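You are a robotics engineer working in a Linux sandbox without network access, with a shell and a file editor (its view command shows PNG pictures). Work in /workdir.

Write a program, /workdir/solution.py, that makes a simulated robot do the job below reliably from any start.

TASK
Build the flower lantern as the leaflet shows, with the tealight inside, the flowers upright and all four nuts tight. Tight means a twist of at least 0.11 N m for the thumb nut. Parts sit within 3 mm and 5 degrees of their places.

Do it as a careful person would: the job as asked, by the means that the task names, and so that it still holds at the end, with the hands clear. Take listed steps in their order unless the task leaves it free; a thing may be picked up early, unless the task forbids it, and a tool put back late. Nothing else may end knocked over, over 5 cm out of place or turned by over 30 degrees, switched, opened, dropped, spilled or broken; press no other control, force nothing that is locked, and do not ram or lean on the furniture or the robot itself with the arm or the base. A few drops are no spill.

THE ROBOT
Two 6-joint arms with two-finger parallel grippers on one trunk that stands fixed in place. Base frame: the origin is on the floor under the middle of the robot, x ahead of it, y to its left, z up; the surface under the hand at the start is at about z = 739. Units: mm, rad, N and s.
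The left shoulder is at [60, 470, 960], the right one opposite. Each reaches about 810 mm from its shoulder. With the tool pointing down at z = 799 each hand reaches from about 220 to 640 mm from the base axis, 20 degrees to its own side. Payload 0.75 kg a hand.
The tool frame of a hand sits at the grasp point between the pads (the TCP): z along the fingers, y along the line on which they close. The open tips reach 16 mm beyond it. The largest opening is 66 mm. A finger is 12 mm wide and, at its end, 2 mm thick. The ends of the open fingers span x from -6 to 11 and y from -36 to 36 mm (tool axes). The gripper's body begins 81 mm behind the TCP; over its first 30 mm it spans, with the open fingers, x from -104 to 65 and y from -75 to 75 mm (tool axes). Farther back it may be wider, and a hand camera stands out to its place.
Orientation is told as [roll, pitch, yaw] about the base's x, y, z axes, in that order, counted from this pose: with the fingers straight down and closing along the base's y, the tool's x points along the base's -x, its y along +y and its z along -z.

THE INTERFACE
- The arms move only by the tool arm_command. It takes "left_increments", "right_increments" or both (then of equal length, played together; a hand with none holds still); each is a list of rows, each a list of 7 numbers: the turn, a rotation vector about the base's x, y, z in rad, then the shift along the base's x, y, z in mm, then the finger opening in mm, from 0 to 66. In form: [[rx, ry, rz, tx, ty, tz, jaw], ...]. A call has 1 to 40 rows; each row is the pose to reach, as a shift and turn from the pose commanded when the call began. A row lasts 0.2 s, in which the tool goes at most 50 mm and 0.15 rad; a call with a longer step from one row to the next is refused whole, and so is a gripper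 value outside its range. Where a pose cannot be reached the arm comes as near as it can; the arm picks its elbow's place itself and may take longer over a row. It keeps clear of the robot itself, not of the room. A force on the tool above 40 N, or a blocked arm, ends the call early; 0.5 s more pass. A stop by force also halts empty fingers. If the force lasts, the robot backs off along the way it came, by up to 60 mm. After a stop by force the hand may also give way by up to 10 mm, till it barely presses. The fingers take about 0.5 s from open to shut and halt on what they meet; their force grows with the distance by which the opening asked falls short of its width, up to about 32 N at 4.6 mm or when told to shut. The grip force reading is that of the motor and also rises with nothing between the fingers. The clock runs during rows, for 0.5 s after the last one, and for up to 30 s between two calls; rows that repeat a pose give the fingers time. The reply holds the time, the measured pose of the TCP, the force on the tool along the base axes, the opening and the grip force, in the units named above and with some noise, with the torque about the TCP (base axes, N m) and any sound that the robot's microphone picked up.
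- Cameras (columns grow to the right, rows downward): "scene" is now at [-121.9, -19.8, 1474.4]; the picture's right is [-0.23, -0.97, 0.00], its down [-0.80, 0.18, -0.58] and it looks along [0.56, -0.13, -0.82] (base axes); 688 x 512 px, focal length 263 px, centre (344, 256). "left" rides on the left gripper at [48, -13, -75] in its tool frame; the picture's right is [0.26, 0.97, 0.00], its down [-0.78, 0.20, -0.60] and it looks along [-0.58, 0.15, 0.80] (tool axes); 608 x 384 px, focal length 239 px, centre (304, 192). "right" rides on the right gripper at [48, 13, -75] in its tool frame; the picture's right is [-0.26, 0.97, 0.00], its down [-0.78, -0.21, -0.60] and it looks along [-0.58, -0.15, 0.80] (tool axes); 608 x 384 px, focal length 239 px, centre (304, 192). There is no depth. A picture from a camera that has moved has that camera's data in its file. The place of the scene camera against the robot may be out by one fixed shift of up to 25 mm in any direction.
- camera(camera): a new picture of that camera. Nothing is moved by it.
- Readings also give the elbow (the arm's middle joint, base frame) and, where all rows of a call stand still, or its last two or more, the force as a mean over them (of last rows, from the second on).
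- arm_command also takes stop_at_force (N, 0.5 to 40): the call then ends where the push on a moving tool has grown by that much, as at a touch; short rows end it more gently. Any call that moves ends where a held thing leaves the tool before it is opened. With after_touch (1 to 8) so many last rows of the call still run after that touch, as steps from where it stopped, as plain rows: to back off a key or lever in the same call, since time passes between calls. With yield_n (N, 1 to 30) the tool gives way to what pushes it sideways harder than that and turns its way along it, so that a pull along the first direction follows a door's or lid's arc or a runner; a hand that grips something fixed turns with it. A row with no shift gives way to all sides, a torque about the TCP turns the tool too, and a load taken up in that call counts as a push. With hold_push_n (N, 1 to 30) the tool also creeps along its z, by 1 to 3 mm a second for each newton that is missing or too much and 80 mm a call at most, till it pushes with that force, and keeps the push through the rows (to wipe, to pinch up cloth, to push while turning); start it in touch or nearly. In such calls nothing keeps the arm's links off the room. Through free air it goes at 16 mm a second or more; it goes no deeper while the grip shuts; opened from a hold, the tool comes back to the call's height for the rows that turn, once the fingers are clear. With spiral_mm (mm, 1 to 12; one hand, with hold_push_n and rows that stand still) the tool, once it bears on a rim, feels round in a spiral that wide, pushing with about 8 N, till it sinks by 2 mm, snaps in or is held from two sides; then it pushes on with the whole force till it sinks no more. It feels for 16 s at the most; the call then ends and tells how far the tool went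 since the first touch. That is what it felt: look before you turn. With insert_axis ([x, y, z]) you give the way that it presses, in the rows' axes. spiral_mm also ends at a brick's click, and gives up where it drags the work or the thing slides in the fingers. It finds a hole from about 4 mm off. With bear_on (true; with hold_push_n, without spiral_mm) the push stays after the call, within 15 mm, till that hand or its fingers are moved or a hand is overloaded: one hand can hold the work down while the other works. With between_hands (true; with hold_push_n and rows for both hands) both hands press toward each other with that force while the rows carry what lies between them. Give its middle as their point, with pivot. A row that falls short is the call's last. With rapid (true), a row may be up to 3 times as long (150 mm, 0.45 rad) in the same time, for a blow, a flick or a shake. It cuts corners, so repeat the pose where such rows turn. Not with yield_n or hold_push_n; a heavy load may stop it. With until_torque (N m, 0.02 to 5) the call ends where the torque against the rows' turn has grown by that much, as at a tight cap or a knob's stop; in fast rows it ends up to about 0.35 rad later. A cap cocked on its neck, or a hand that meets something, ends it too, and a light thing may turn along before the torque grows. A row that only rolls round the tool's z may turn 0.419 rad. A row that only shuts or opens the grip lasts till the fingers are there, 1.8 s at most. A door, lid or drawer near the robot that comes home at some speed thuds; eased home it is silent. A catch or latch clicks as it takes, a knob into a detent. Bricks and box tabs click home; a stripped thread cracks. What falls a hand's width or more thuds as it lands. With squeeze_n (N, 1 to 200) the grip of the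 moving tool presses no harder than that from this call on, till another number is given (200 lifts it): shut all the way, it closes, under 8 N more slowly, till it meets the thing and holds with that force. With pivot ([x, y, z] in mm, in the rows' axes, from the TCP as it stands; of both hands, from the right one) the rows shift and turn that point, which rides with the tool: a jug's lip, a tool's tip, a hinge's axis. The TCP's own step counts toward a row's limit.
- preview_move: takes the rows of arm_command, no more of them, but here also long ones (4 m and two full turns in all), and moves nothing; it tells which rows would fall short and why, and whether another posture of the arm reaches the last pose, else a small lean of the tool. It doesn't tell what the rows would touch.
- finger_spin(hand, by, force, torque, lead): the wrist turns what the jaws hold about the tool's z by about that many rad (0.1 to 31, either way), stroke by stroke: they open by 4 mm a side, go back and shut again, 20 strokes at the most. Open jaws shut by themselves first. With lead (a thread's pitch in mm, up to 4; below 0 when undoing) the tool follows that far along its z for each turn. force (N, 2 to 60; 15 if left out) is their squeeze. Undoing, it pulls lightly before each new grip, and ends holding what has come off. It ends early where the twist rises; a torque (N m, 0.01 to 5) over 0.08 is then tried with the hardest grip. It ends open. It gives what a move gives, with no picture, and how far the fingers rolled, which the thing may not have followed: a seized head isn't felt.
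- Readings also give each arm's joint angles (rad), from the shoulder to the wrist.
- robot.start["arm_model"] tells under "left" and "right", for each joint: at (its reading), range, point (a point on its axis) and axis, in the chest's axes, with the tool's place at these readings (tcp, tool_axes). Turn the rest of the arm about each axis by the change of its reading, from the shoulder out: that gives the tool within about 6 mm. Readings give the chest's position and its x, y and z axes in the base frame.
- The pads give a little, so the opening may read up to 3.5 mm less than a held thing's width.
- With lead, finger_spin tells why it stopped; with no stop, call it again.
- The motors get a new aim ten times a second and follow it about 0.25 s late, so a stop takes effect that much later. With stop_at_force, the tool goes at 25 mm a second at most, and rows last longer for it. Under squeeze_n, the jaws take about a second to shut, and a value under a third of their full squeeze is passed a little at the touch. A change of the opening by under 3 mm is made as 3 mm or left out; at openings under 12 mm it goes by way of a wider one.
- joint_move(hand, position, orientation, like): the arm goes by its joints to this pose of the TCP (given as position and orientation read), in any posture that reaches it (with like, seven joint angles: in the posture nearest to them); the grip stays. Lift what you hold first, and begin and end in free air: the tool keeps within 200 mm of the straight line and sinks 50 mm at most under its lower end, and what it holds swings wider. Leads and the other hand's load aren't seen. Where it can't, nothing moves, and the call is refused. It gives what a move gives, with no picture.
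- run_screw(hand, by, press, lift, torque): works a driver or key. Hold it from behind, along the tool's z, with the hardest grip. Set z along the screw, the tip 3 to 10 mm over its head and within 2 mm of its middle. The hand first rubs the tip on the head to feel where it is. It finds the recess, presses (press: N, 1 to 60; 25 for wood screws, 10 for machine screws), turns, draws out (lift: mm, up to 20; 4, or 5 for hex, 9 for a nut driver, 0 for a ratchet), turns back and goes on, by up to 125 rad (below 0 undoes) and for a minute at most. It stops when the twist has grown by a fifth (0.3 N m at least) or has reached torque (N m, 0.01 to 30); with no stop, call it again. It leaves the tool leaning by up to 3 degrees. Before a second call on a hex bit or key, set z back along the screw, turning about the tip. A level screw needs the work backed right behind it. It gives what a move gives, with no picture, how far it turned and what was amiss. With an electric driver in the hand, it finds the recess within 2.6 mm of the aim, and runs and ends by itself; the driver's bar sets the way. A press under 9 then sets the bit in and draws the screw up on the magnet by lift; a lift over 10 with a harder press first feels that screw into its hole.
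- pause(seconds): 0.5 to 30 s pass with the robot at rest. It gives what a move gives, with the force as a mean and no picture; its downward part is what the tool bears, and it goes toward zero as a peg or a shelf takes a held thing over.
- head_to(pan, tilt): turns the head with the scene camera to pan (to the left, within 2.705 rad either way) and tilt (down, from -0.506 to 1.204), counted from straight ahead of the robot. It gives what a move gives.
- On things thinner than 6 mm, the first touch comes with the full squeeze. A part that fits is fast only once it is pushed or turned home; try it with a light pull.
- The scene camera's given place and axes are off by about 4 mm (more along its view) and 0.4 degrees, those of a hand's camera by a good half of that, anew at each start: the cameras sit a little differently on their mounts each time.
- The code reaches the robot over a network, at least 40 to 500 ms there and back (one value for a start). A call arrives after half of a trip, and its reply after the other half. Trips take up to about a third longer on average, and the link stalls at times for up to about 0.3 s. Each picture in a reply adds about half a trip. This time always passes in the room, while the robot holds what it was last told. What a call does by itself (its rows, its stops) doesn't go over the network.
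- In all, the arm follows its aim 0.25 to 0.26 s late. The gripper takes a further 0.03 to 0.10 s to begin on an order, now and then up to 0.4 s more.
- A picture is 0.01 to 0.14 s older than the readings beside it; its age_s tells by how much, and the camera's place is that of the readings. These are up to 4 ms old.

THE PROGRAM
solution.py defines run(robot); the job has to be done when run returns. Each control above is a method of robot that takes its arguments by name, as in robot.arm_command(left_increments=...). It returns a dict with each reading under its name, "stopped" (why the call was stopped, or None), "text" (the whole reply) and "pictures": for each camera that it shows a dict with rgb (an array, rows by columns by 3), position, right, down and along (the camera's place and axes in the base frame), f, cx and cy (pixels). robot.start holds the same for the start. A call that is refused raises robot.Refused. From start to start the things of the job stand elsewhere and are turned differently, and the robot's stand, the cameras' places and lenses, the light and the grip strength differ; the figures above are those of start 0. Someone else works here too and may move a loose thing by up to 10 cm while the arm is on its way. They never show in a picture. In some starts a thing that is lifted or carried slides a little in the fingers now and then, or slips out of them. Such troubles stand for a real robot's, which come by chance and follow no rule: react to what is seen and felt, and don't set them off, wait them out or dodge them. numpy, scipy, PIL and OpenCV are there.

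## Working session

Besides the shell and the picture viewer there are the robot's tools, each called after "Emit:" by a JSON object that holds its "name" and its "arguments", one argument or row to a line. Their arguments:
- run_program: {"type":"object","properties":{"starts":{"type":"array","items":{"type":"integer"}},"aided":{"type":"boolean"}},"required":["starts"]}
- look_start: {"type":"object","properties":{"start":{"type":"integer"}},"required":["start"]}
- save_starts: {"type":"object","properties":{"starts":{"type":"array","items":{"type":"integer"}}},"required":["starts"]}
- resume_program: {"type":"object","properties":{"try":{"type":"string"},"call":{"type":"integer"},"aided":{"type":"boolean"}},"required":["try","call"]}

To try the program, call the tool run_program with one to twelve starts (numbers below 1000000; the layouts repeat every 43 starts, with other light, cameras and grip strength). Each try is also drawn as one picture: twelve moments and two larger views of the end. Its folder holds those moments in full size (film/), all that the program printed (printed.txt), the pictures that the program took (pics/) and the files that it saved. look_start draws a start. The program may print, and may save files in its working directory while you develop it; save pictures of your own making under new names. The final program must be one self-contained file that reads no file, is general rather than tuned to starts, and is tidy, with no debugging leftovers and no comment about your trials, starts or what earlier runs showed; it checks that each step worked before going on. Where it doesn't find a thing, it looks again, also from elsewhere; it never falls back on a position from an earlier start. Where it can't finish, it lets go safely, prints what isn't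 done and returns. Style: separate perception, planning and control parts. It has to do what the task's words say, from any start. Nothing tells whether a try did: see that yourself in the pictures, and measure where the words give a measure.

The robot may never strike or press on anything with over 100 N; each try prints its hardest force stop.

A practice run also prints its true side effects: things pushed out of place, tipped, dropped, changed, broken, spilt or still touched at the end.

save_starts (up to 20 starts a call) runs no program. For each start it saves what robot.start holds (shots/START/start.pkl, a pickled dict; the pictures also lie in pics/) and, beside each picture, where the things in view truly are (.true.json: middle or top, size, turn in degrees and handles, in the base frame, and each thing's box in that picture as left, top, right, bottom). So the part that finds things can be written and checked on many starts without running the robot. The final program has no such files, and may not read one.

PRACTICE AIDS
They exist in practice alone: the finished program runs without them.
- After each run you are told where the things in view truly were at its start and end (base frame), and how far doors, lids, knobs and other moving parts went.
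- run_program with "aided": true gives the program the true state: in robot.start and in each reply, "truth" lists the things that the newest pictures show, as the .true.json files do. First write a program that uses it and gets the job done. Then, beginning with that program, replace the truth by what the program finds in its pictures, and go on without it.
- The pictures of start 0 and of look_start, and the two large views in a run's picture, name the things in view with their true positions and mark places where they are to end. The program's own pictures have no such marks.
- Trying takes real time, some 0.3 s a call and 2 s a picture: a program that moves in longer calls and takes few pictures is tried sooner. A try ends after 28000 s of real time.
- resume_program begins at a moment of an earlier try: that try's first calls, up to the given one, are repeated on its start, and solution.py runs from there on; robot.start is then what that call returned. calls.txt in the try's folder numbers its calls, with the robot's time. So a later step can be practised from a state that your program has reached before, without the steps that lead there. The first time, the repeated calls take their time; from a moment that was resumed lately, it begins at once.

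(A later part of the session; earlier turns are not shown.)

```bash
cd /workdir; cat dev/p6_plan.py
```

```text
# ======================================================================================
# Planning: hands, grips, places and ways
# ======================================================================================

HAND_BLOCKS = (box((-25, 25), (-75, 75), (-100, -73)),     # the fingers' rail
               box((40, 65), (-33, 33), (-115, -72)),      # the camera
               box((-110, 65), (-28, 28), (-140, -93)),    # the brackets
               box((-35, 35), (-35, 35), (-240, -100)))    # the wrist
LEAST_JOINTS = np.array([-2.0, -1.6, 0.1, -2.6, 0.3, -2.9])
MOST_JOINTS = np.array([2.0, 1.15, 2.9, 2.6, 2.1, 2.9])
WRIST_REACH = 592.0
STAND_OFF = 45.0  # from where a thing is looked at before it is gripped
LIFT = 25.0
RELEASE = 10.0   # by how much the fingers open to let go


@functools.lru_cache
def hand_model(opening):
    """The planes of the hand's convex pieces, and points along their edges."""
    fingers = [finger_corners(opening, sign) for sign in (-1, 1)]
    halfway = [np.unique((corners[:, None] + corners).reshape(-1, 3) / 2, axis=0) for corners in HAND_BLOCKS]
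    return [convex(corners) for corners in (*fingers, *HAND_BLOCKS)], np.vstack(fingers + halfway)


class Grip:
    """A way to hold a shape: the tool's pose in the shape's frame, and the width between the pads."""

    def __init__(self, point, in_tool, width, tilt, yaw=0.0, gap=9.0):
        self.tool = pose(point, tool_axes(0, -tilt, yaw)) @ pose(-np.array(in_tool, float))
        self.held = inverse(self.tool)
        self.point, self.width, self.tilt = point, width, tilt
        self.opening = min(FULL_OPENING, width + 2 * gap)


def tilts(least, most):
    return np.radians([t for t in (*range(-90, -10, 10), *range(-10, 30, 5), *range(30, 91, 10)) if least <= t <= most])


GRIPS = {
    POST: [Grip(UP * (POST_HEIGHT - 15), (2, 0, 4 if abs(t) < 0.65 else 11), POST_WIDTH, t) for t in tilts(-60, 60)],
    PANE: [Grip(UP * (PANE_HEIGHT - 12), (2, 0, 2 if abs(t) < 0.3 else 7), PANE_THICKNESS, t) for t in tilts(-30, 30)],
    ROOF: [Grip(UP * 22, (1, 0, 6), 2 * KNOB_RADIUS, t, yaw) for t in tilts(0, 30) for yaw in np.arange(4) * np.pi / 8],
    NUT: [Grip(UP * NUT_HEIGHT / 2, (0, 0, 12.5), 2 * NUT_RADIUS, t, gap=7) for t in tilts(-80, 80)],
    TEALIGHT: [Grip(UP * 15, (1.5, 0, 11), 2 * TEALIGHT_RADIUS, t) for t in tilts(-70, 70)],
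}
MOST_TILT = {TEALIGHT: 0.1, POST: 0.6, PANE: 0.6, ROOF: 0.6, NUT: 0.0}
BUILDING_GRIPS = {shape: [grip for grip in grips if abs(grip.tilt) <= MOST_TILT[shape]] for shape, grips in GRIPS.items()}


def as_released(shape, held):
    """The pose, over its place on the board, in which a held part is let go: a round one that
    is held at a steep angle is left to tip onto its foot."""
    tilt = np.arctan2(-held[2, 0], -held[2, 2])
    if shape.turns or abs(tilt) < 0.6:
        return np.eye(4)
    axes = rot_y(-np.sign(tilt) * min(abs(tilt) - 0.45, 0.6))
    return pose([*(shape.middle - axes @ shape.middle)[:2], resting(shape, axes, 0)], axes)


def backed(T, distance):
    return T @ pose((0, 0, -distance))


def wrists(tools):
    return tools[..., :3, 3] - Kinematics.HAND * tools[..., :3, 2]


def stretch_cost(distance, limit=WRIST_REACH):
    return np.where(distance < limit, (np.maximum(distance - 545, 0) / 25) ** 2, np.inf)


def lean_cost(tools):
    lean = np.arccos(np.clip(-tools[..., 2, 2], -1, 1))
    return np.where(lean < 1.1, (lean / 0.4) ** 2, np.inf)


class Planner:
    """Chooses hands, grips, places and ways; a cost of infinity stands for impossible."""

    def __init__(self, bench, kinematics):
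        self.bench, self.kinematics = bench, kinematics

    def shoulder(self, side):
        return apply(self.kinematics[side].stand, self.kinematics[side].shoulder)

    def stretch(self, side, points):
        return np.linalg.norm(points - self.shoulder(side), axis=-1)

    def obstacles(self, *without):
        return np.vstack([part.skin for part in self.bench.others(*without)])

    def clearance(self, T, opening, obstacles):
        """How far the hand at T stays from the obstacles' points, the ground and the leaflet."""
        solids, corners = hand_model(round(opening))
        corners = apply(T, corners)
        on_board = apply(inverse(self.bench.board), corners)
        behind = BOARD_SIZE[0] / 2 + 45 + 0.5 * on_board[:, 2].clip(0) - on_board[:, 0]
        least = min(behind.min(), 3 * self.bench.height_over_ground(corners).min())
        points = obstacles[(obstacles > corners.min(0) - [20, 20, 0.5]).all(1) & (obstacles < corners.max(0) + 20).all(1)]
        if len(points):
            points = apply(inverse(T), points)
            least = min(least, *(outside_by(planes, points).min() for planes in solids))
        return least

    def posture_cost(self, side, T):
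        q = self.kinematics[side].reading_for(T)
        if q is None or (q < LEAST_JOINTS).any() or (q > MOST_JOINTS).any():
            return np.inf
        return 0.15 * q[5] ** 2 + 0.3 * q[3] ** 2

    def rough_costs(self, side, tools, shifts, back):
        """The cost of reaching the tool poses, also shifted by each of the shifts and backed by back."""
        points = [wrists(tools), wrists(backed(tools, back)), *(wrists(tools) + shift for shift in shifts)]
        return stretch_cost(self.stretch(side, np.array(points)).max(0)) + lean_cost(tools)

    def best_tool(self, side, tools, shifts, opening, obstacles, back=0.0):
        """The cost of the cheapest of the tool poses, and that pose."""
        costs, best = self.rough_costs(side, tools, shifts, back), (np.inf, None)
        for k in np.argsort(costs):
            if costs[k] >= best[0]:
                break
            cost = costs[k] + max(self.posture_cost(side, T) for T in (tools[k], shifted(tools[k], shifts[-1])))
            if cost < best[0]:
                room = min(self.clearance(backed(tools[k], d), opening, obstacles) for d in {0, back / 2, back})
                cost += (6 / room) ** 2 if room > 1.5 else np.inf
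                if cost < best[0]:
                    best = cost, tools[k]
        return best

    def taking(self, side, part, grip, obstacles):
        """The cost of taking a part with a grip, and the tool's pose for it."""
        tools = part.pose @ symmetries(part.shape) @ grip.tool
        return self.best_tool(side, tools, [LIFT * UP], grip.opening, obstacles, STAND_OFF)

    def putting(self, side, shape, places, held, width, obstacles, lift=LIFT):
        """The cost of putting a shape, at held in the tool's frame, on the best of the places."""
        tools = np.vstack([place @ symmetries(shape, True) @ as_released(shape, held) @ inverse(held) for place in places])
        return self.best_tool(side, tools, [lift * UP], width + RELEASE, obstacles)

    def building(self, side, shape, seat, held, width, obstacles):
        """The cost of filling a seat, and the tool's pose there."""
        return self.putting(side, shape, [self.bench.seat_pose(shape, seat)], held, width, obstacles, ENTRY[shape] + 12)

    def building_options(self, shape):
        """For each open seat, the hardest first, the (cost, side, grip) with which it can be filled."""
        obstacles, options = self.obstacles(), {}
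        for seat in self.bench.open_seats(shape):
            ways = [(self.building(side, shape, seat, grip.held, grip.width, obstacles)[0], side, grip)
                    for side in SIDES for grip in BUILDING_GRIPS[shape]]
            options[seat] = sorted((way for way in ways if way[0] < np.inf), key=lambda way: way[0])
        return dict(sorted(options.items(), key=lambda item: -item[1][0][0] if item[1] else 0))

    def direct(self, parts, ways):
        """The cheapest (part, side, grip) that takes one of the parts in one of the ways, or None."""
        best = np.inf, None
        for part in parts:
            obstacles = self.obstacles(part)
            for cost, side, grip in ways:
                if cost < best[0]:
                    cost += self.taking(side, part, grip, obstacles)[0]
                    if cost < best[0]:
                        best = cost, (part, side, grip)
        return best[1]

    def spots(self, shape, points, avoided=()):
        """Places for a shape on the board that are clear of the points, and the cost of their
        crowding, which is high among the avoided points. The roof lies square to the board."""
        bench = self.bench
        places = box(np.arange(-135, 136, 15), np.arange(-300, 301, 15), (0,))
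        size, norm = (ROOF_SIDE / 2, np.inf) if shape is ROOF else (shape.radius, 2)
        room, tall_room, later_room = (KDTree(apply(inverse(bench.board), p)[:, :2]).query(places[:, :2], p=norm)[0] - size
                                       for p in (points, points[points[:, 2] > bench.level + 60], np.reshape(avoided, (-1, 3))))
        places = apply(bench.board, places)
        free = (room > 12) & (bench.beyond_edge(places) < -min(size + 4.5, 30))
        return places[free], (20 / room[free]) ** 2 + (70 / (tall_room[free] + size)) ** 2 + 10 * (later_room[free] < 12)

    def reach_costs(self, side, places, shape, held, limit):
        """Roughly the cost of having a part at the places, with the hand leaning the best way."""
        tool = as_released(shape, held) @ inverse(held)
        wrist, away = wrists(tool), places - self.shoulder(side)
        distance = np.hypot(np.hypot(away[:, 0], away[:, 1]) - np.hypot(*wrist[:2]), away[:, 2] + wrist[2] + LIFT)
        return stretch_cost(distance, limit) + lean_cost(tool)

    def setting_down(self, part, holds, users, reserved=np.zeros((0, 3)), avoided=()):
        """The cheapest (cost, index of the hold, place) to set a part down from one of the holds
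        (cost, side, held, width), if possible where one of the users (side, grip) can take it."""
        shape, obstacles, best = part.shape, self.obstacles(part), (np.inf, None, None)
        places, crowding = self.spots(shape, np.vstack([obstacles, reserved]), avoided)
        later = np.min([self.reach_costs(side, places, shape, grip.held, np.inf) for side, grip in users], 0)
        costs = np.array([cost + self.reach_costs(side, places, shape, held, WRIST_REACH) for cost, side, held, _ in holds])
        yaws = yaw_of(self.bench.board) + np.arange(4 if shape is POST else 1) * np.pi / 8
        for k in np.argsort(costs.min(0) + crowding + later)[:80]:
            if costs[:, k].min() + crowding[k] + later[k] >= best[0] - 2:
                break
            for index, yaw in itertools.product(np.argsort(costs[:, k])[:4], yaws):
                cost, side, held, width = holds[index]
                there = Part(shape, standing(*places[k], yaw))
                cost += crowding[k] + self.putting(side, shape, [there.pose], held, width, obstacles)[0]
                if cost < best[0]:
                    cost += min(later[k] + 15, *(self.taking(user, there, grip, obstacles)[0] for user, grip in users))
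                    best = min(best, (cost, index, there.pose), key=lambda plan: plan[0])
        return best

    def takes(self, part, *without):
        """The (cost, side, grip) with which a part can be taken, were some others not there."""
        obstacles = self.obstacles(part, *without)
        takes = ((self.taking(side, part, grip, obstacles)[0], side, grip) for side in SIDES for grip in GRIPS[part.shape])
        return (take for take in takes if take[0] < np.inf)

    def shifting(self, part, users, reserved, avoided):
        """The cheapest (cost, part, side, grip, place) to take a part and set it down, see setting_down."""
        takes = list(self.takes(part))
        holds = [(cost, side, grip.held, grip.width) for cost, side, grip in takes]
        cost, index, place = self.setting_down(part, holds, users, reserved, avoided) if takes else (np.inf, None, None)
        return (cost, part, *takes[index][1:], place) if cost < np.inf else (np.inf, part, None, None, None)

    def hindering(self, part):
        """The fewest loose neighbours that keep the hands from a part."""
        near = [other for other in self.bench.loose() if other.shape not in (BASE, PANE) and other is not part
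                and np.linalg.norm(other.middle - part.middle) < 160]
        groups = (group for count in range(3) for group in itertools.combinations(near, count))
        return next((group for group in groups if any(self.takes(part, *group))), ())

    def handles(self):
        """The grips by which the lantern can be dragged, in lists of one width."""
        bench, leans = self.bench, np.radians(np.arange(-40, 41, 10))
        if bench.built(ROOF):
            return [[Grip(UP * (POST_TOP + 22), (1, 0, 6), 2 * KNOB_RADIUS, t, k * np.pi / 8) for t in tilts(0, 30) for k in range(16)]]
        handles = []
        for seat, place in enumerate(ROD_PLACES):
            height, depth, width, turns = ((ROD_TOP - 5, 12, ROD_WIDTH, 16) if bench.built(PANE) else
                                           (65, 4, ROD_WIDTH, 16) if seat in bench.open_seats(POST) else (85, 4, POST_WIDTH, 4))
            handles.append([Grip(place + UP * height, (2, 0, depth), width, t, 2 * np.pi * k / turns) for t in leans for k in range(turns)])
        return handles

    def dragging(self, route):
        """The (side, grip, route) to drag the lantern along the route, or along as much of it as can be."""
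        base, lantern = self.bench.base.pose, self.bench.lantern()
        passed = self.obstacles(*lantern)[::5]
        passed = passed[passed[:, 2] > self.bench.level + 35]
        while len(route) > 1:
            obstacles = np.vstack([*(part.skin for part in lantern), *(passed - shift for shift in route)])
            options = []
            for side, grips in itertools.product(SIDES, self.handles()):
                tools = base @ np.array([grip.tool for grip in grips])
                cost, tool = self.best_tool(side, tools, route + LIFT * UP, grips[0].opening, obstacles, STAND_OFF)
                if tool is not None:
                    leading = unit(apply(base, grips[0].point) - base[:3, 3])[:2] @ unit(route[-1])[:2]
                    options.append((cost - leading, side, grips[abs(tools - tool).sum((1, 2)).argmin()]))
            if options:
                return (*min(options, key=lambda option: option[0])[1:], route)
            route = route[:len(route) * 3 // 4]
        raise Trouble("the lantern can't be dragged")

    def aloft(self, side, T, load):
        """T raised till the hand and load, points in its frame, are over all on the bench, and
        drawn toward the shoulder as far as that needs."""
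        lowest = apply(T, np.vstack([hand_model(round(FULL_OPENING))[1], load]))[:, 2].min()
        T = raised(T, max(0, self.bench.ceiling() - lowest))
        inward = unit((self.shoulder(side) - wrists(T)) * [1, 1, 0])
        while self.stretch(side, wrists(T)) > WRIST_REACH + 4:
            T = shifted(T, 2 * inward)
        return T

    def way(self, side, start, goal, load):
        """Tool poses that lead from start to goal: up, across and down, unless it is near."""
        step = difference(goal, start)
        if np.hypot(*step[:2]) < 12 and np.linalg.norm(step[3:]) < 0.12:
            return between(start, goal)
        kinematics = self.kinematics[side]
        up, over = (self.aloft(side, T, load) for T in (start, goal))
        a, b = (kinematics.reading_for(T) for T in (up, over))
        across = [self.aloft(side, kinematics.true_tool(q), load) for q in np.linspace(a, b, 2 + int(abs(b - a).max() / 0.15))]
        return between(start, up) + across[1:] + between(over, goal)


# ======================================================================================
# Planning: where the lantern stands
# ======================================================================================

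class Sites:
    """The arms reach over the lantern only on some of the board. This plans, on a grid of shifts
    from its present place, where it stands for each of the leaflet's steps that are left."""

    GRID = 20.0
    SHIFT_COST = 3.0        # of moving the lantern or another part
    PASSING, STANDING = 16.0, 45.0  # the room that it needs from loose parts

    def __init__(self, planner, stay=True):
        self.planner, self.bench = planner, planner.bench
        self.base = self.bench.base.pose
        shifts = box(np.arange(-300, 301, self.GRID), np.arange(-600, 601, self.GRID), (0,))
        self.shifts = shifts[np.argsort(np.linalg.norm(shifts, axis=1))]
        room = np.minimum(-self.bench.beyond_edge(self.base[:3, 3] + self.shifts) - 62,
                          np.min([self.gaps(part.skin[::9]) for part in self.bench.racks + self.bench.loose(PANE)], 0) - 20)
        allowed = room >= min(0, room[0] - 2)
        self.shifts, self.cramped = self.shifts[allowed], -0.2 * room[allowed].clip(max=0)
        self.cramped += 100 * (not stay) * (np.linalg.norm(self.shifts, axis=1) < 50)
        self.margin = 7.0 * self.shifts.any(1)  # a move doesn't end exactly where it should
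        self.gap_to = {part: self.gaps(part.skin[::5]) for part in self.bench.loose() if part.shape not in (BASE, PANE)}
        self.clearing = {part: self.SHIFT_COST * (50 if not any(planner.takes(part)) else 2 if part.shape.turns else 1) for part in self.gap_to}
        self.routes = self.plan()
        self.next_route = self.routes[self.bench.due()]

    def gaps(self, points):
        """How far the nearest of the points lies outside the base's outline, at each shift."""
        local = apply(inverse(self.base), points)[:, :2]
        return KDTree(local).query((self.shifts @ self.base[:3, :3])[:, :2], p=np.inf)[0] - BASE_SIDE / 2

    def filling_costs(self, side, shape, seat, grip, lantern):
        """The cost of filling a seat, at each shift."""
        tools = self.bench.seat_pose(shape, seat) @ symmetries(shape, True) @ grip.tool
        distance = self.planner.stretch(side, wrists(tools) + UP * (ENTRY[shape] + 12) + self.shifts[:, None])
        costs = np.where(distance + self.margin[:, None] < WRIST_REACH, (np.maximum(distance - 565, 0) / 18) ** 2, np.inf) + 0.1 * lean_cost(tools)
        clear = [np.isfinite(costs[:, k]).any() and self.planner.clearance(T, grip.width + RELEASE, lantern) > 3 for k, T in enumerate(tools)]
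        return costs[:, clear].min(1, initial=np.inf)

    def fetching_costs(self, side, part, grip):
        """The cost of taking a part from beside the lantern, at each shift."""
        tools = part.pose @ symmetries(part.shape, tilt_of(part.pose) < 1) @ grip.tool
        costs = np.full(len(self.shifts), np.inf)
        for T, cost in zip(tools, self.planner.rough_costs(side, tools, [LIFT * UP], STAND_OFF)):
            if cost < np.inf:
                points = apply(T, hand_model(round(grip.opening))[1])
                costs = np.minimum(costs, np.where(self.gaps(points[points[:, 2] < self.bench.level + ROD_TOP + 4]) > self.margin - 7, 0.1 * cost, np.inf))
        return costs

    def relay_costs(self, side, part):
        """The cost of shifting a part to where a hand can take it to build it in, at each shift."""
        planner, shape = self.planner, part.shape
        staying = [other for other in self.gap_to if other is not part and other.shape in steps_from(shape)] + self.bench.racks
        places, costs = planner.spots(shape, np.vstack([other.skin[::5] for other in staying] or [np.zeros((0, 3))]))
        takes = [planner.reach_costs(taker, places, shape, grip.held, WRIST_REACH - 8) for taker in SIDES for grip in GRIPS[shape][::2]
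                 if planner.rough_costs(taker, part.pose @ symmetries(shape) @ grip.tool, [LIFT * UP], STAND_OFF).min() < np.inf]
        costs = costs + np.min(takes or [np.full(len(places), np.inf)], 0)
        costs += np.min([planner.reach_costs(side, places, shape, grip.held, WRIST_REACH - 8) for grip in BUILDING_GRIPS[shape]], 0)
        away = (places - self.base[:3, 3] - self.shifts[:, None]) @ self.base[:3, :2]
        clear = abs(away).max(2) - BASE_SIDE / 2 > max(65, shape.radius + 15) + self.margin[:, None]
        return self.SHIFT_COST + np.where(clear, 0.3 * costs, np.inf).min(1, initial=40)

    def step_costs(self, shape):
        """The cost of building in what is left of a shape, at each shift."""
        bench = self.bench
        earlier = [other for other in SEATS if other not in steps_from(shape)]
        lantern = np.vstack([bench.base.skin, *(apply(self.base @ seat, other.skin) for other in earlier for seat in SEATS[other])])
        seats, parts = bench.open_seats(shape), bench.loose(shape)
        table = np.full((len(seats), len(seats), len(self.shifts)), np.inf)
        for side in SIDES:
            relays = [np.inf if shape is PANE else self.relay_costs(side, part) for part in parts]
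            for grip in BUILDING_GRIPS[shape]:
                filling = np.array([self.filling_costs(side, shape, seat, grip, lantern) for seat in seats])
                fetching = np.zeros_like(filling)
                for row, part, relay in zip(fetching, parts, relays):
                    row += np.minimum(relay, self.fetching_costs(side, part, grip))
                table = np.minimum(table, fetching[:, None] + filling)
        orders = itertools.permutations(range(len(seats)))
        return np.min([table[range(len(seats)), order].sum(0) for order in orders], 0).clip(max=1000) + self.cramped

    def hems_in(self, part):
        """At each shift, whether a part has to be cleared away before the lantern is moved there."""
        return self.gap_to[part] < (self.PASSING if part.shape is ROOF else self.STANDING)

    def move_costs(self, shape):
        """The cost of moving the lantern from each shift to each before a step, and the shift passed last on the way."""
        lengths = np.linalg.norm(self.shifts[:, None] - self.shifts, axis=2)
        late = PANE not in steps_from(shape) or self.bench.built(PANE)
        steps, arriving = lengths / 300, np.full(len(lengths), self.SHIFT_COST * (4 if late else 1))
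        for part, gap in self.gap_to.items():
            if part.shape in steps_from(shape):
                hit = gap < min(self.PASSING, gap[0] - 1)
                steps += self.clearing[part] * np.outer(~hit, hit)
                arriving += self.clearing[part] * (self.hems_in(part) & ~hit)
        costs, before = dijkstra(np.where(lengths < 1.5 * self.GRID, steps, 0), return_predecessors=True)
        return (costs + arriving) * (lengths > 0), before

    def plan(self):
        """For each shape that is left, the indices of the shifts along which the lantern moves before it is built in."""
        value, choices = 0, []
        for shape in reversed(steps_from(self.bench.due())):
            costs, before = self.move_costs(shape)
            costs += value + self.step_costs(shape)
            value = costs.min(1)
            choices.insert(0, (shape, costs.argmin(1), before))
        here, routes = 0, {}
        for shape, goals, before in choices:
            route = [goals[here]]
            while route[0] != here:
                route.insert(0, before[here, route[0]])
            here, routes[shape] = route[-1], route
        log("sites %.1f" % value[0], [tuple((self.base[:2, 3] + self.shifts[r[-1]][:2]).round().astype(int).tolist()) for r in routes.values()])
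        return routes

    def blockers(self):
        """The loose parts that are in the way of the next move."""
        route = self.next_route
        return [part for part, gap in self.gap_to.items()
                if gap[route[1:]].min() < min(self.PASSING, gap[0] - 1) or self.hems_in(part)[route[-1]]]

    def users(self, shape):
        """The (side, grip) that are likely to build in a shape."""
        place = self.base[:3, 3] + self.shifts[self.routes[shape][-1]]
        distances = {side: self.planner.stretch(side, place) for side in SIDES}
        return [(side, grip) for side in SIDES if distances[side] < min(distances.values()) + 40 for grip in BUILDING_GRIPS[shape][::2]]

    def swept(self, route, shape):
        """Points that mark the room which the lantern needs from a shape, along a route and at its end."""
        outline = box(*[np.linspace(-BASE_SIDE / 2, BASE_SIDE / 2, 13)] * 2, (0,))
        return np.vstack([*(apply(self.base, 1.15 * outline) + self.shifts[k] for k in route),
                          apply(self.base, (1.65 if len(route) > 1 and shape is not ROOF else 1) * outline) + self.shifts[route[-1]],
                          apply(self.base, outline) + self.shifts[route[-1]] + UP * ROD_TOP])

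    def shifting(self, part, users=None, keep_clear=()):
        """Planner.shifting to a place that the lantern doesn't need, nor the hands to get at some other parts."""
        routes = [route for shape, route in self.routes.items() if part.shape in steps_from(shape)]
        reserved, avoided = ([self.swept(route, part.shape) for route in chosen] for chosen in (routes[:1], routes))
        reserved += [other.middle + radius * ring_directions(24) for other in keep_clear for radius in range(20, 141, 20)]
        return self.planner.shifting(part, users or self.users(part.shape), np.vstack(reserved), np.vstack(avoided))
```

```bash
cd /workdir; cat dev/p7_arm.py dev/p9_task.py
```

```text
# ======================================================================================
# Control: one arm
# ======================================================================================

class Arm:
    """Moves a tool to true poses, making up for the friction in the arm's joints."""

    # How far a joint's command must turn back before the joint follows.
    SLACK = np.array([0.0045, 0.030, 0.013, 0.007, 0.007, 0.007])

    def __init__(self, robot, side):
        self.robot, self.side = robot, side
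        mount = inverse(self.read_pose(robot.start)) @ camera_pose(robot.start["pictures"][side])
        self.kinematics = Kinematics((60, 470 * SIDES[side], 960), mount)
        self.lead = np.zeros(6)  # where each command stands within that slack
        self.jaw = FULL_OPENING
        self.balance = np.ones(3)
        self.read(robot.start)
        self.order = self.read_pose(robot.start)  # the commanded pose

    def take_charge(self):
        """Commands the pose at which the tool is, so that the commanded pose is known exactly."""
        position, orientation = self.reply[self.side + "_position"], self.reply[self.side + "_orientation"]
        self.order = self.read_pose(self.reply)
        self.read(self.robot.joint_move(hand=self.side, position=list(position), orientation=list(orientation)))

    def read_pose(self, reply):
        return pose(reply[self.side + "_position"], tool_axes(*reply[self.side + "_orientation"]))

    def read(self, reply):
        self.reply = reply
        self.joints = self.kinematics.solve(self.read_pose(reply))
        self.opening = reply[self.side + "_grip_width"]
        self.force = np.array(reply.get(self.side + "_mean force", reply[self.side + "_ft_force"]))
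        self.twist = reply[self.side + "_torque"][2]

    @property
    def tool(self):
        return self.kinematics.true_tool(self.joints)

    def look(self):
        view = View(self.robot.camera(camera=self.side)["pictures"][self.side], self.side, self.kinematics, self.opening)
        view.balance = self.balance
        return view

    def postures(self, poses):
        postures = [self.kinematics.reading_for(T) for T in poses]
        if any(q is None for q in postures):
            raise Trouble(f"a pose is out of the {self.side} arm's reach")
        return postures

    def commands(self, postures, speed):
        """Commanded joint angles, row by row, that lead the joints through the postures."""
        stations, lead = [self.joints + self.lead], self.lead
        for before, q in zip([self.joints, *postures], postures):
            lead = np.where(abs(q - before) > 4e-4, np.sign(q - before) * self.SLACK / 2, lead)
            stations.append(q + lead)
        fine = np.vstack([stations[0], *(np.linspace(a, b, 2 + int(abs(b - a).max() / 0.05))[1:]
                                         for a, b in zip(stations, stations[1:]))])
        tools = [self.kinematics.forward(q) for q in fine]
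        steps = np.array([difference(b, a) for a, b in zip(tools, tools[1:])])
        cost = np.maximum(np.linalg.norm(steps[:, :3], axis=1) / (0.2 * speed), np.linalg.norm(steps[:, 3:], axis=1) / 0.135)
        reached = np.r_[0, np.cumsum(cost + 1e-9)]
        marks = np.linspace(0, reached[-1], int(reached[-1]) + 2)
        if len(marks) > 2:
            marks = np.insert(marks, -1, 0.25 * marks[-2] + 0.75 * marks[-1])
        return np.array([np.interp(marks, reached, column) for column in fine.T]).T

    def rows(self, commands):
        origin = self.kinematics.forward(commands[0])
        steps = [difference(self.kinematics.forward(q), origin) for q in commands[1:]]
        return [[*map(float, step[3:]), *map(float, step[:3]), float(self.jaw)] for step in steps]

    def play(self, rows, **options):
        self.read(self.robot.arm_command(**{self.side + "_increments": rows}, **options))
        self.order = moved(self.order, np.r_[rows[-1][3:6], rows[-1][:3]])
        if self.reply["stopped"]:
            self.order, self.lead = self.read_pose(self.reply), np.zeros(6)
        return self.reply["stopped"]

    def send(self, commands, bearing=False, **options):
        """Plays the commands; bearing tells that the tool may press on something at their end."""
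        for first in range(0, len(commands) - 1, 38):
            chunk, before = commands[first:first + 39], self.joints
            if self.play(self.rows(chunk), **options):
                break
            went, last = self.joints - before, chunk[-1] - chunk[max(len(chunk) - 3, 0)]
            self.lead = chunk[-1] - self.joints
            if not bearing:
                followed = (abs(went) > 0.004) & (went * last > 0)
                self.lead = np.where(followed, np.sign(went), np.clip(2 * self.lead / self.SLACK, -1, 1)) * self.SLACK / 2
        return self.reply["stopped"]

    def relax(self):
        """Takes back what the commands lie beyond the thing that the tool bears on."""
        self.send(np.array([self.joints + self.lead, self.joints + np.clip(self.lead, -self.SLACK / 2, self.SLACK / 2) / 2]))

    def roll(self, angle, pace=0.4, **options):
        """Turns the wrist alone, by pace a row."""
        angles = np.linspace(0, angle, 2 + int(abs(angle) / pace))[1:]
        return self.play([[*map(float, a * self.order[:3, 2]), 0.0, 0.0, 0.0, float(self.jaw)] for a in angles], **options)

    def pass_through(self, postures, speed=200, **options):
        stopped = self.send(self.commands(postures, speed), **options)
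        if stopped and not options:
            raise Trouble(f"the {self.side} arm was stopped: {stopped}")
        return stopped

    def line(self, T, speed=100, **options):
        return self.pass_through(self.postures(between(self.tool, T)), speed, **options)

    def stay(self, rows=1, **options):
        return self.send(np.tile(self.joints + self.lead, (rows + 1, 1)), **options)

    def set_jaw(self, opening, **options):
        self.jaw = float(np.clip(opening, 0, FULL_OPENING))
        self.stay(**options)

    def miss(self, T, point):
        """By what shift of the point (given in the tool's frame) and what turn the tool misses T."""
        return difference(T @ pose(point), self.tool @ pose(point))

    def settle(self, T, point=(0, 0, 0), across=0.5, along=1.5, angle=0.012, tries=8):
        """Nudges the joints until the point lies within across (level) and along (in height) of its place."""
        allowed = np.array([across, across, along, angle, angle, angle])
        for _ in range(tries):
            miss = self.miss(T, point)
            if (np.hypot(*miss[:2]) < across) and (abs(miss) < allowed).all():
                return True
            self.nudge(miss, point, allowed)
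        return False

    def nudge(self, miss, point, allowed):
        """One small step, preferring joints that need not turn back."""
        q = self.joints + self.kinematics.deviation(self.joints)
        slopes = self.kinematics.jacobian(q, apply(self.kinematics.forward(q), point)) / allowed[:, None]
        best = None
        for used in itertools.product((True, False), repeat=6):
            used, step = np.array(used), np.zeros(6)
            part = slopes[:, used]
            step[used] = np.linalg.solve(part.T @ part + np.eye(used.sum()) / 0.1 ** 2, part.T @ (miss / allowed))
            take_up = abs(np.sign(step) * self.SLACK / 2 - self.lead)
            scatter = (0.1 * self.SLACK.clip(max=0.012) + 0.12 * take_up) * used * np.linalg.norm(slopes, axis=0)
            cost = ((slopes @ step - miss / allowed) ** 2).sum() + (scatter ** 2).sum()
            if used.any() and (best is None or cost < best[0]):
                best = cost, step
        step = best[1]
        start = self.joints + self.lead
        lead = np.where(step != 0, np.sign(step) * self.SLACK / 2, self.lead)
        goal = self.joints + step + lead
        self.send(np.linspace(start, goal, 2 + int(abs(goal - start).max() / 0.04)))


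# ======================================================================================
# The job
# ======================================================================================

MOST_STEPS, MOST_TROUBLES = 90, 12


class Builder:
    """Does, step by step, what the state of the bench calls for."""

    def __init__(self, robot):
        arms = {side: Arm(robot, side) for side in SIDES}
        self.bench = Bench()
        self.planner = Planner(self.bench, {side: arm.kinematics for side, arm in arms.items()})
        self.hands = {side: Hand(arm, self.planner) for side, arm in arms.items()}
        self.surveys = 0
        self.early_views = []  # kept until the arms are calibrated
        self.calibrated = self.started = False

    def hand(self, side):
        """The hand of that side, with the other one out of its way."""
        for hand in self.hands.values():
            if hand.side != side:
                hand.park()
        return self.hands[side]

    def calibrate(self, views):
        """Finds the cameras' colour casts, the arms' errors and the board, by which the frame is levelled."""
        for side, hand in self.hands.items():
            own = [view for view in views if view.side == side]
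            hand.arm.balance = white_balance(own)
            for view in own:
                view.balance = hand.arm.balance
        calibrate(views, [view.free for view in views])
        board = find_board(views)
        self.bench.board = levelled(board)
        for hand in self.hands.values():
            hand.arm.kinematics.stand = self.bench.board @ inverse(board)
        for view in views:
            view.locate()
        self.calibrated = True

    def look_round(self):
        """Surveys the bench with both hands, and again from elsewhere while a part is missing."""
        for hand in self.hands.values():
            hand.withdraw()
        views = []
        for _ in range(2):
            views += [view for side in SIDES for view in self.hand(side).survey(self.surveys)]
            self.surveys += 1
            if not self.calibrated:
                self.early_views += views
                self.calibrate(self.early_views)
                self.early_views = []
            take_stock(views, self.bench, [hand.part for hand in self.hands.values() if hand.part], not self.started)
            if not any(self.bench.missing(shape) for shape in SEATS):
                break

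    def shift(self, sites, parts, users=None):
        """Shifts one of the parts, or else a neighbour that keeps the hands from it; tells whether it could."""
        plans = [sites.shifting(part, users) for part in parts]
        if all(plan[0] == np.inf for plan in plans):
            plans += [sites.shifting(other, keep_clear=[part]) for part in parts for other in self.planner.hindering(part)]
        cost, part, side, grip, place = min(plans, key=lambda plan: plan[0])
        if cost == np.inf:
            return False
        log("SHIFT", part.shape.name, txt(part.pose), "->", txt(place), side, "%.0f" % np.degrees(grip.tilt), "%.1f" % cost)
        self.hand(side).take(part, grip)
        self.hands[side].put([place])
        return True

    def set_down(self, hand):
        """Stands what a hand holds on a free place, a pane in a rack."""
        part, bench = hand.part, self.bench
        if part.shape is PANE:
            places = [rack.pose for rack in bench.racks if all(np.linalg.norm(pane.middle - rack.middle) > 50 for pane in bench.loose(PANE))]
        else:
            hold = 0, hand.side, hand.held, hand.grip.width
            places = [self.planner.setting_down(part, [hold], [(hand.side, hand.grip)])[2]]
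        if not places or places[0] is None:
            raise Trouble(f"no place was found for the {part.shape.name}")
        self.hand(hand.side).put(places)

    def go_on_with(self, hand):
        """Builds in, or else sets down, what a hand holds after some trouble."""
        shape, obstacles = hand.part.shape, self.planner.obstacles(hand.part)
        if shape is self.bench.due() and hand.grip in BUILDING_GRIPS[shape] and (shape is PANE or not hand.part.retried):
            hand.part.retried = True
            for seat in self.bench.open_seats(shape):
                if self.planner.building(hand.side, shape, seat, hand.held, hand.grip.width, obstacles)[0] < np.inf:
                    return self.hand(hand.side).build(seat)
        self.set_down(hand)

    def retighten(self, nut):
        grip, obstacles = BUILDING_GRIPS[NUT][0], self.planner.obstacles(nut)
        cost, side = min((self.planner.building(side, NUT, nut.seat, grip.held, grip.width, obstacles)[0], side) for side in SIDES)
        if cost == np.inf:
            raise Trouble("a nut on its rod is out of reach")
        self.hand(side).return_to(nut)
        self.hands[side].tighten(nut)

    def move_lantern(self, sites):
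        """Clears the lantern's route of one part or, if it is clear, drags the lantern."""
        blockers = sites.blockers()
        if blockers:
            if not self.shift(sites, blockers):
                raise Trouble(f"the {blockers[0].shape.name} can't be cleared out of the lantern's way")
            return
        side, grip, route = self.planner.dragging(sites.shifts[sites.next_route])
        log("DRAG", txt(self.bench.base.pose), route[-1], len(route), "of", len(sites.next_route), side, grip.point, "%.0f" % np.degrees(grip.tilt))
        self.hand(side).drag(grip, route)

    def step(self):
        bench, planner, shape = self.bench, self.planner, self.bench.due()
        for hand in self.hands.values():
            if hand.part is not None:
                return self.go_on_with(hand)
        for nut in bench.built(NUT):
            if not nut.tight:
                return self.retighten(nut)
        if not bench.loose(shape):
            raise Trouble(f"no {shape.name} was found")
        self.started = True
        sites = Sites(planner)
        if len(sites.next_route) > 1:
            return self.move_lantern(sites)
        options = planner.building_options(shape)
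        for seat, ways in options.items():
            plan = planner.direct(bench.loose(shape), ways)
            if plan is not None:
                part, side, grip = plan
                log("BUILD", shape.name, txt(part.pose), "seat", seat, side, "%.0f" % np.degrees(grip.tilt))
                self.hand(side).take(part, grip)
                return self.hands[side].build(seat)
        users = [way[1:] for way in next(iter(options.values()))[:6]]
        if users and shape is not PANE and self.shift(sites, bench.loose(shape), users):
            return
        sites = Sites(planner, stay=False)
        if len(sites.next_route) == 1:
            raise Trouble(f"no way was found to build in the {shape.name}")
        self.move_lantern(sites)

    def undone(self):
        left = [f"{len(self.bench.open_seats(shape))} x {shape.name} not built in" for shape in SEATS if self.bench.open_seats(shape)]
        return left + ["a nut not tight" for nut in self.bench.built(NUT) if not nut.tight]

    def work(self, setbacks):
        """Builds until all is done or there has been too much trouble, that is, one of the setbacks."""
        troubles, unsure = 0, True
        for hand in self.hands.values():
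            hand.arm.take_charge()
        for _ in range(MOST_STEPS):
            if not self.undone() or troubles > MOST_TROUBLES:
                break
            try:
                self.look_round() if unsure else self.step()
                unsure = False
            except setbacks as trouble:
                print(f"Trouble: {trouble}.")
                log_trouble()
                troubles, unsure = troubles + 1, True

    def finish(self, setbacks):
        """Sets down whatever is still held and takes the hands away."""
        for hand in self.hands.values():
            try:
                hand.withdraw()
                if hand.part is not None:
                    self.set_down(hand)
                    hand.park()
            except setbacks as trouble:
                print(f"Trouble: {trouble}.")


def run(robot):
    builder, setbacks = Builder(robot), (Trouble, robot.Refused)
    builder.work(setbacks)
    builder.finish(setbacks)
    print("Not done: " + ", ".join(builder.undone()) + "." if builder.undone() else "The lantern is built.")
```

```bash
cd /workdir; cat dev/p8_skills.py
```

```text
# ======================================================================================
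# Control: the hands' skills
# ======================================================================================

PARKED = {side: pose((260, 440 * sign, 1000), POINTING_DOWN) for side, sign in SIDES.items()}
# From where the left hand surveys the bench (x, y, z, roll, pitch, yaw); the right one mirrors it.
SURVEY = ((240, 370, 1000, 0.1, 0.3, 0.2), (330, 330, 1000, 0, 0.2, -0.2), (430, 340, 980, 0.1, -0.1, 0.6),
          (530, 300, 965, 0, -0.35, -0.3), (510, 210, 975, 0.15, -0.3, 0.5), (520, 150, 965, -0.35, -0.4, -0.9),
          (430, 130, 990, -0.35, -0.1, -1.6), (400, 200, 950, 0.05, 0.15, -2.3), (290, 130, 1020, -0.25, 0.1, -1.2),
          (250, 130, 980, -0.1, 0.15, -0.3), (350, 150, 950, 0.2, -0.2, 0.5), (450, 140, 950, -0.15, -0.25, 0.0),
          (400, 300, 1010, 0, 0.1, 2.0))
# The aim is off by these shifts in turn, where a part doesn't go in at once.
SEARCH = np.vstack([np.zeros((2, 3)), 1.0 * ring_directions(4), 2.0 * ring_directions(6)])
STROKE = 2.7          # the wrist rolls from minus to plus this angle
NUT_OPENING = 27.0
TIGHT = 0.16          # the twist, in N m, to which the nuts are tightened


class Hand:
    """An arm that takes, carries and puts the bench's parts."""

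    def __init__(self, arm, planner):
        self.arm, self.side, self.planner, self.bench = arm, arm.side, planner, planner.bench
        self.part = self.grip = self.held = None  # what it holds, how, and at which pose in the tool's frame
        self.goal = None                          # the pose, in the base's frame, at which that is to sit
        self.view = None

    # ---- moving and looking

    def load(self):
        return np.zeros((0, 3)) if self.part is None else apply(self.held, self.part.shape.skin[::7])

    def aloft(self, T):
        return self.planner.aloft(self.side, T, self.load())

    def travel(self, T):
        self.arm.pass_through(self.arm.postures(self.planner.way(self.side, self.arm.tool, T, self.load())))
        self.carry()

    def park(self):
        if np.linalg.norm(difference(self.arm.tool, PARKED[self.side])[:3]) > 40:
            self.travel(self.aloft(PARKED[self.side]))

    def carry(self):
        if self.part is not None:
            self.part.pose = self.arm.tool @ self.held

    def look(self):
        self.carry()
        self.view = self.arm.look()
        return self.view

    def survey(self, variant):
        """Views of this hand's half of the bench; each variant looks from somewhat elsewhere."""
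        sign, views = SIDES[self.side], []
        if self.part is None:
            self.arm.jaw = FULL_OPENING
        for x, y, z, roll, pitch, yaw in SURVEY:
            place = np.array([x, y * sign, z]) + min(variant, 1) * rot_z(2.4 * variant) @ (35, 0, 0)
            self.travel(self.aloft(pose(place, tool_axes(roll * sign, pitch, yaw * sign + 0.3 * np.sin(variant)))))
            views.append(self.look())
            if self.part is not None:
                self.view.free = self.view.uncovered(self.load())
        self.park()
        return views

    def locate(self, part, views, shift=3.0):
        """Corrects the pose of a part that stands on the bench."""
        bench = self.bench
        flat = tilt_of(part.pose) < 0.1 and part.shape is not PANE and bench.beyond_edge(part.pose[:3, 3]) < -2
        lean = 0.003 if flat else 0.03 if part.shape.turns else 0.08
        spread = spread_of([shift, shift, 0.5 if flat else 1.2], [lean, lean, shift / max(part.shape.radius, 40)])
        group, riders = (bench.lantern(), bench.riders()) if part is bench.base else ([part], [])
        fit = fit_shape(part.shape, levelled(part.pose) if flat else part.pose, spread, views, bench.others(*group), riders=riders)
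        log("   locate", part.shape.name, txt(fit.pose), mm(difference(fit.pose, part.pose)), "%.2f %d" % (fit.support, fit.seen))
        debug(views[-1], part.shape, fit.pose, bench.others(*group), False, riders, fit.support)
        if fit.seen < 60:
            return
        if fit.support < 0.5:
            raise Trouble(f"the {part.shape.name} is not where it was")
        if part is bench.base:
            bench.move_base(fit.pose)
        part.pose = fit.pose

    def squared(self, held):
        """A pose in the tool's frame without what the pads don't allow."""
        axes, shape = held[:3, :3], self.part.shape
        point = apply(held, self.grip.point) * [1, 0, 1]
        axes = turn_between(axes[:, 2], unit(axes[:, 2] * [1, 0, 1])) @ axes
        if shape in (POST, PANE):
            axes = axes @ rot_z(-wrap(np.arctan2(axes[1, 0], axes[1, 1]), np.pi))
        return pose(point, axes) @ pose(-self.grip.point)

    def feel_held(self, pivoted=False):
        """Looks how the held part lies between the pads."""
        fit = fit_held(self.part.shape, self.squared(self.held), self.look(), pivoted)
        log("   held", mm(difference(fit.pose, self.held)), "%.2f %d" % (fit.support, fit.seen))
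        debug(self.view, self.part.shape, fit.pose, (), True, (), fit.support)
        if fit.support < 0.35:
            raise Trouble(f"the {self.part.shape.name} isn't seen between the fingers")
        self.held = fit.pose
        self.carry()

    # ---- taking and putting

    def holds(self, width):
        return -3.8 < self.arm.opening - width < 1.5 and self.arm.opening > 1.2

    def grasp(self, part, grip, tool):
        """Looks at the part from near and shuts the fingers on it; returns where the tool was to be for that."""
        arm, in_part = self.arm, inverse(part.pose) @ tool
        arm.jaw = grip.opening
        self.travel(backed(tool, STAND_OFF))
        self.locate(part, [self.look()])
        tool = part.pose @ in_part
        arm.line(backed(tool, 22))
        arm.line(backed(tool, 5), 60)
        arm.settle(tool, across=1.0, along=1.0, angle=0.02, tries=4)
        log("   at grip", mm(arm.miss(tool, (0, 0, 0))))
        arm.set_jaw(0)
        log("   width", arm.opening)
        if not self.holds(grip.width):
            raise Trouble(f"the grip missed the {part.shape.name}")
        return tool

    def take(self, part, grip):
        arm = self.arm
        tool = self.grasp(part, grip, self.planner.taking(self.side, part, grip, self.planner.obstacles(part))[1])
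        self.part, self.grip = part, grip
        self.held = self.squared(inverse(arm.tool) @ tool @ grip.held)
        into = np.kron(np.eye(2), arm.tool[:3, :3].T)
        spread = into @ spread_of([1.5, 1.5, 0.5], [0.005, 0.005, 0.02]) @ into.T
        fit = fit_shape(part.shape, self.held, spread, [self.look()], self.bench.others(part), held=True)
        log("   gripped", mm(difference(fit.pose, self.held)), "%.2f %d" % (fit.support, fit.seen))
        self.held = fit.pose
        arm.line(raised(arm.tool, LIFT), 60)
        self.feel_held()

    def press(self, T, depth):
        """Goes down to depth below T, or bears on what is in the way; returns how far above T the tool then is."""
        self.arm.line(raised(T, -depth), 20, bearing=True)
        self.carry()
        return self.arm.tool[2, 3] - T[2, 3]

    def let_go(self):
        self.arm.relax()
        self.carry()
        self.arm.set_jaw(self.arm.opening + 1 + RELEASE)
        self.part = None
        self.arm.line(raised(self.arm.tool, STAND_OFF), 60)

    def put(self, places):
        """Stands the held part on the best of the places."""
        part = self.part
        tool = self.planner.putting(self.side, part.shape, places, self.held, self.grip.width, self.planner.obstacles(part))[1]
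        if tool is None:
            raise Trouble(f"the {part.shape.name} can't be put down as it is held")
        place, tipped = tool @ self.held, tilt_of(tool @ self.held) > 0.1
        self.travel(raised(tool, LIFT + 5))
        self.feel_held()
        self.arm.line(raised(place @ inverse(self.held), 8), 60)
        left = self.press(place @ inverse(self.held), 4)
        log("   put", "%.1f" % left, self.arm.force)
        if left > 3:
            raise Trouble(f"something is in the way of the {part.shape.name}")
        self.let_go()
        part.pose = standing(*part.middle[:2], self.bench.level, yaw_of(part.pose))
        self.locate(part, [self.look()], 5.0 if tipped else 2.0)

    def drag(self, grip, route):
        """Slides the lantern over the board, by each of the route's shifts in turn."""
        arm, bench = self.arm, self.bench
        tool = self.grasp(bench.base, grip, bench.base.pose @ grip.tool)
        start, level = arm.tool, bench.base.pose[2, 3]
        for shift in route[1:]:
            arm.line(raised(shifted(start, shift), -1), 60)
            T = arm.tool @ inverse(start) @ tool @ grip.held
            bench.move_base(standing(*T[:2, 3], level, yaw_of(T)))
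            log("   drag", mm(arm.miss(shifted(start, shift), (0, 0, 0))), arm.force, arm.opening)
        self.press(shifted(start, route[-1]), 4)
        self.let_go()
        self.locate(bench.base, [self.look()], 5.0)

    def withdraw(self):
        """Gets clear after some trouble, with the part only if that is still held."""
        arm = self.arm
        arm.relax()
        if self.part is not None and not self.holds(self.grip.width):
            self.part = None
        if self.part is None and arm.jaw == 0:
            arm.set_jaw(arm.opening + 1 + RELEASE)
        arm.line(self.aloft(arm.tool), 60)
        self.park()

    # ---- building

    def aim(self, height):
        """The tool's pose with the held part at a height over its seat."""
        base = self.bench.base.pose
        return pose(apply(base, self.goal[:3, 3] + UP * height), rot_z(yaw_of(base)) @ self.goal[:3, :3]) @ inverse(self.held)

    def viewpoint(self, near):
        """A pose level with near from which the camera shows the lantern well."""
        group, best = self.bench.lantern(), (-np.inf, near)
        for shift in np.vstack([np.zeros(3), *(radius * ring_directions(8) for radius in (45, 90, 135))]):
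            T = shifted(near, shift)
            if 800 - 3 * np.linalg.norm(shift) > best[0] and self.planner.stretch(self.side, wrists(T)) < WRIST_REACH:
                others = [*self.bench.others(*group, self.part), Part(self.part.shape, T @ self.held)]
                length = np.minimum(group_edges(group, np.eye(4), self.view.moved_to(T), others, False)[4], 3).sum()
                best = max(best, (min(length, 800) - 3 * np.linalg.norm(shift), T), key=lambda pair: pair[0])
        return best[1]

    def bring(self, seat):
        """Brings the held part near a seat and finds how the two lie."""
        bench, shape = self.bench, self.part.shape
        if shape is NUT:
            self.held = pose(self.held[:3, 3], self.grip.held[:3, :3])
        tool = self.planner.building(self.side, shape, seat, self.held, self.grip.width, self.planner.obstacles(self.part))[1]
        if tool is None:
            raise Trouble(f"the {shape.name} can't be built in as it is held")
        axes = (inverse(bench.base.pose) @ tool @ self.held)[:3, :3]
        self.goal = pose(SEATS[shape][seat][:3, 3], axes)
        if shape is NUT:
            self.goal[:3, :3] = rot_z(self.arm.postures([tool])[0][5] + STROKE) @ axes
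        self.travel(self.viewpoint(self.aloft(self.aim(ENTRY[shape] + 12))))
        self.feel_held()
        self.locate(bench.base, [self.view], 4.0)
        self.travel(self.aim(ENTRY[shape] + 16))

    def hover(self, offset, pivoted):
        """Sets the held part just over what guides it to its seat; returns the tool's pose at the touch."""
        arm, entry = self.arm, ENTRY[self.part.shape]
        arm.line(self.aim(entry + 7), 20)
        self.feel_held(pivoted)
        self.locate(self.bench.base, [self.view], 1.5)
        if self.part.shape is NUT:
            self.held = pose(self.held[:3, 3], self.grip.held[:3, :3])
        over = shifted(self.aim(entry + 3), offset)
        arm.line(over, 20)
        arm.settle(over, self.held[:3, 3], across=0.7, tries=4)
        log("   above", mm(arm.miss(over, self.held[:3, 3])), arm.force)
        return raised(over, -3)

    def enter(self):
        """Sets the held part into what guides it to its seat."""
        for k, offset in enumerate(SEARCH):
            left = self.press(self.hover(offset, k > 0), 7)
            log("   in %.1f" % left, self.arm.force)
            if left < -3.5 and (self.arm.force[2] < 9 or self.part.shape is TEALIGHT):
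                return
            self.arm.line(self.aim(ENTRY[self.part.shape] + 14), 30)
        raise Trouble(f"the {self.part.shape.name} doesn't go in")

    def lower(self):
        """Leads the held part down to its seat."""
        arm, shape = self.arm, self.part.shape
        if ENTRY[shape] > 30:
            for height in (ENTRY[shape] - 25, ENTRY[shape] - 50, 16):
                arm.line(self.aim(height), 40, bearing=True)
                log("   down", mm(arm.miss(self.aim(height), self.held[:3, 3])), arm.force)
            self.feel_held()
        for depth in (5, 7, 9):
            left = self.press(self.aim(0), depth)
            log("   seat %.1f" % left, arm.force)
            arm.relax()
            self.feel_held()
            height = (inverse(self.bench.base.pose) @ self.part.pose)[2, 3] - self.goal[2, 3]
            log("   height %.1f" % height)
            if height < 2.0:
                return
            arm.line(raised(arm.tool, 6), 30)
        raise Trouble(f"the {shape.name} doesn't go down to its seat")

    def build(self, seat):
        """Builds in the held part."""
        part, bench = self.part, self.bench
        self.bring(seat)
        if part.shape is NUT:
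            return self.screw_on(seat)
        self.enter()
        self.lower()
        self.let_go()
        part.seat, part.pose = seat, bench.seat_pose(part.shape, seat)
        self.locate(bench.base, [self.look()], 2.0)
        seen = look_at_seat(part.shape, seat, [self.view], bench, bench.others(part))
        if seen is None or seen.seat is None:
            part.seat = None
            raise Trouble(f"the {part.shape.name} doesn't sit in its place")

    # ---- the nuts

    def screw_on(self, seat):
        """Starts the held nut on its rod, and tightens it."""
        arm, nut = self.arm, self.part
        for offset in SEARCH:
            left = self.press(self.hover(offset, False), 7)
            log("   on rod %.1f" % left, arm.force)
            arm.roll(STROKE - arm.joints[5])
            arm.relax()
            self.feel_held()
            height = nut.pose[2, 3] - self.bench.seat_pose(NUT, seat)[2, 3]
            log("   height %.1f" % height)
            if height < ENTRY[NUT] - 2.2:
                self.part, nut.seat, nut.pose = None, seat, raised(self.bench.seat_pose(NUT, seat), height)
                return self.tighten(nut)
            arm.roll(-STROKE - arm.joints[5])
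            arm.line(self.aim(ENTRY[NUT] + 14), 30)
        raise Trouble("the nut doesn't go on its rod")

    def over_nut(self, nut, axes):
        """The tool's pose to turn a nut, with the fingertips clear of the roof."""
        plate = self.bench.seat_pose(NUT, nut.seat)[2, 3]
        return pose([*nut.pose[:2, 3], max(plate + 3.5, nut.pose[2, 3] + 2) + FINGERTIP], axes)

    def return_to(self, nut):
        """Brings the open fingers round a nut that is on its rod."""
        grip = BUILDING_GRIPS[NUT][0]
        tool = self.planner.building(self.side, NUT, nut.seat, grip.held, grip.width, self.planner.obstacles(nut))[1]
        axes = rot_z(self.arm.postures([tool])[0][5] - STROKE) @ tool[:3, :3]
        self.arm.jaw = NUT_OPENING + 4
        self.travel(raised(self.over_nut(nut, axes), 25))
        self.locate(self.bench.base, [self.look()])
        self.arm.line(raised(self.over_nut(nut, axes), 14), 30)
        self.arm.settle(raised(self.over_nut(nut, axes), 10), across=1.0, tries=4)
        self.arm.line(raised(self.over_nut(nut, axes), 2), 30)

    def regrip(self, nut):
        """Opens, rolls back and shuts on the nut again; returns its gap over the roof."""
        arm, bench = self.arm, self.bench
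        arm.jaw = NUT_OPENING
        arm.roll(0)
        views = [self.look()]
        arm.roll(-STROKE - arm.joints[5])
        fit = fit_shape(NUT, nut.pose, spread_of([1.5, 1.5, 1], [0.002, 0.002, 1e-4]), [*views, self.look()], bench.others(nut))
        gap = fit.pose[2, 3] - bench.seat_pose(NUT, nut.seat)[2, 3]
        log("   nut gap %.2f" % gap, mm(difference(fit.pose, nut.pose))[:3], "%.2f" % fit.support, apply(inverse(arm.tool), fit.pose[:3, 3]))
        debug(self.view, NUT, fit.pose, (), False, (), fit.support)
        if fit.support < 0.4:
            raise Trouble("the nut isn't seen on its rod")
        bench.move_base(shifted(bench.base.pose, (fit.pose - nut.pose)[:3, 3] * [1, 1, 0]))
        nut.pose = levelled(fit.pose)
        tool = self.over_nut(nut, rot_z(yaw_of(arm.tool @ pose(axes=POINTING_DOWN))) @ POINTING_DOWN)
        miss = arm.miss(tool, (0, 0, 12))
        if np.hypot(*miss[:2]) > 1.5 or abs(miss[2]) > 1.3 or np.hypot(*miss[3:5]) > 0.02:
            arm.settle(tool, (0, 0, 12), across=0.9, along=1.0, tries=5)
            log("   settled", mm(miss), mm(arm.miss(tool, (0, 0, 12))))
        arm.jaw = 0
        arm.roll(0)
        if not self.holds(2 * NUT_RADIUS):
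            raise Trouble("the grip missed the nut")
        return gap

    def stroke(self, gap):
        """Turns the gripped nut as far as the wrist goes, slowly if it is nearly down; tells whether it resists."""
        arm = self.arm
        pace, reach = (0.4, 2 * STROKE) if gap > 2.0 else (0.08, 1.1)
        while arm.joints[5] < STROKE - 0.2:
            stopped = arm.roll(min(reach, STROKE - arm.joints[5]), pace, until_torque=0.12)
            log("   rolled q6 %.2f" % arm.joints[5], arm.twist, arm.force, arm.opening, stopped, truth_note())
            if stopped or arm.twist > 0.13:
                return True
        return False

    def tighten(self, nut):
        """Screws down a nut round which the fingers are."""
        arm = self.arm
        for _ in range(14):
            resists = self.stroke(self.regrip(nut))
            if resists:
                for _ in range(4):
                    stopped = arm.roll(0.06, 0.03)
                    log("   more q6 %.2f" % arm.joints[5], arm.twist, arm.force, stopped, truth_note())
                nut.tight = True
                break
            nut.pose = raised(nut.pose, -0.7)
        self.let_go()
        self.locate(self.bench.base, [self.look()], 8.0)
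        if not nut.tight:
            raise Trouble("the nut doesn't get tight")
```

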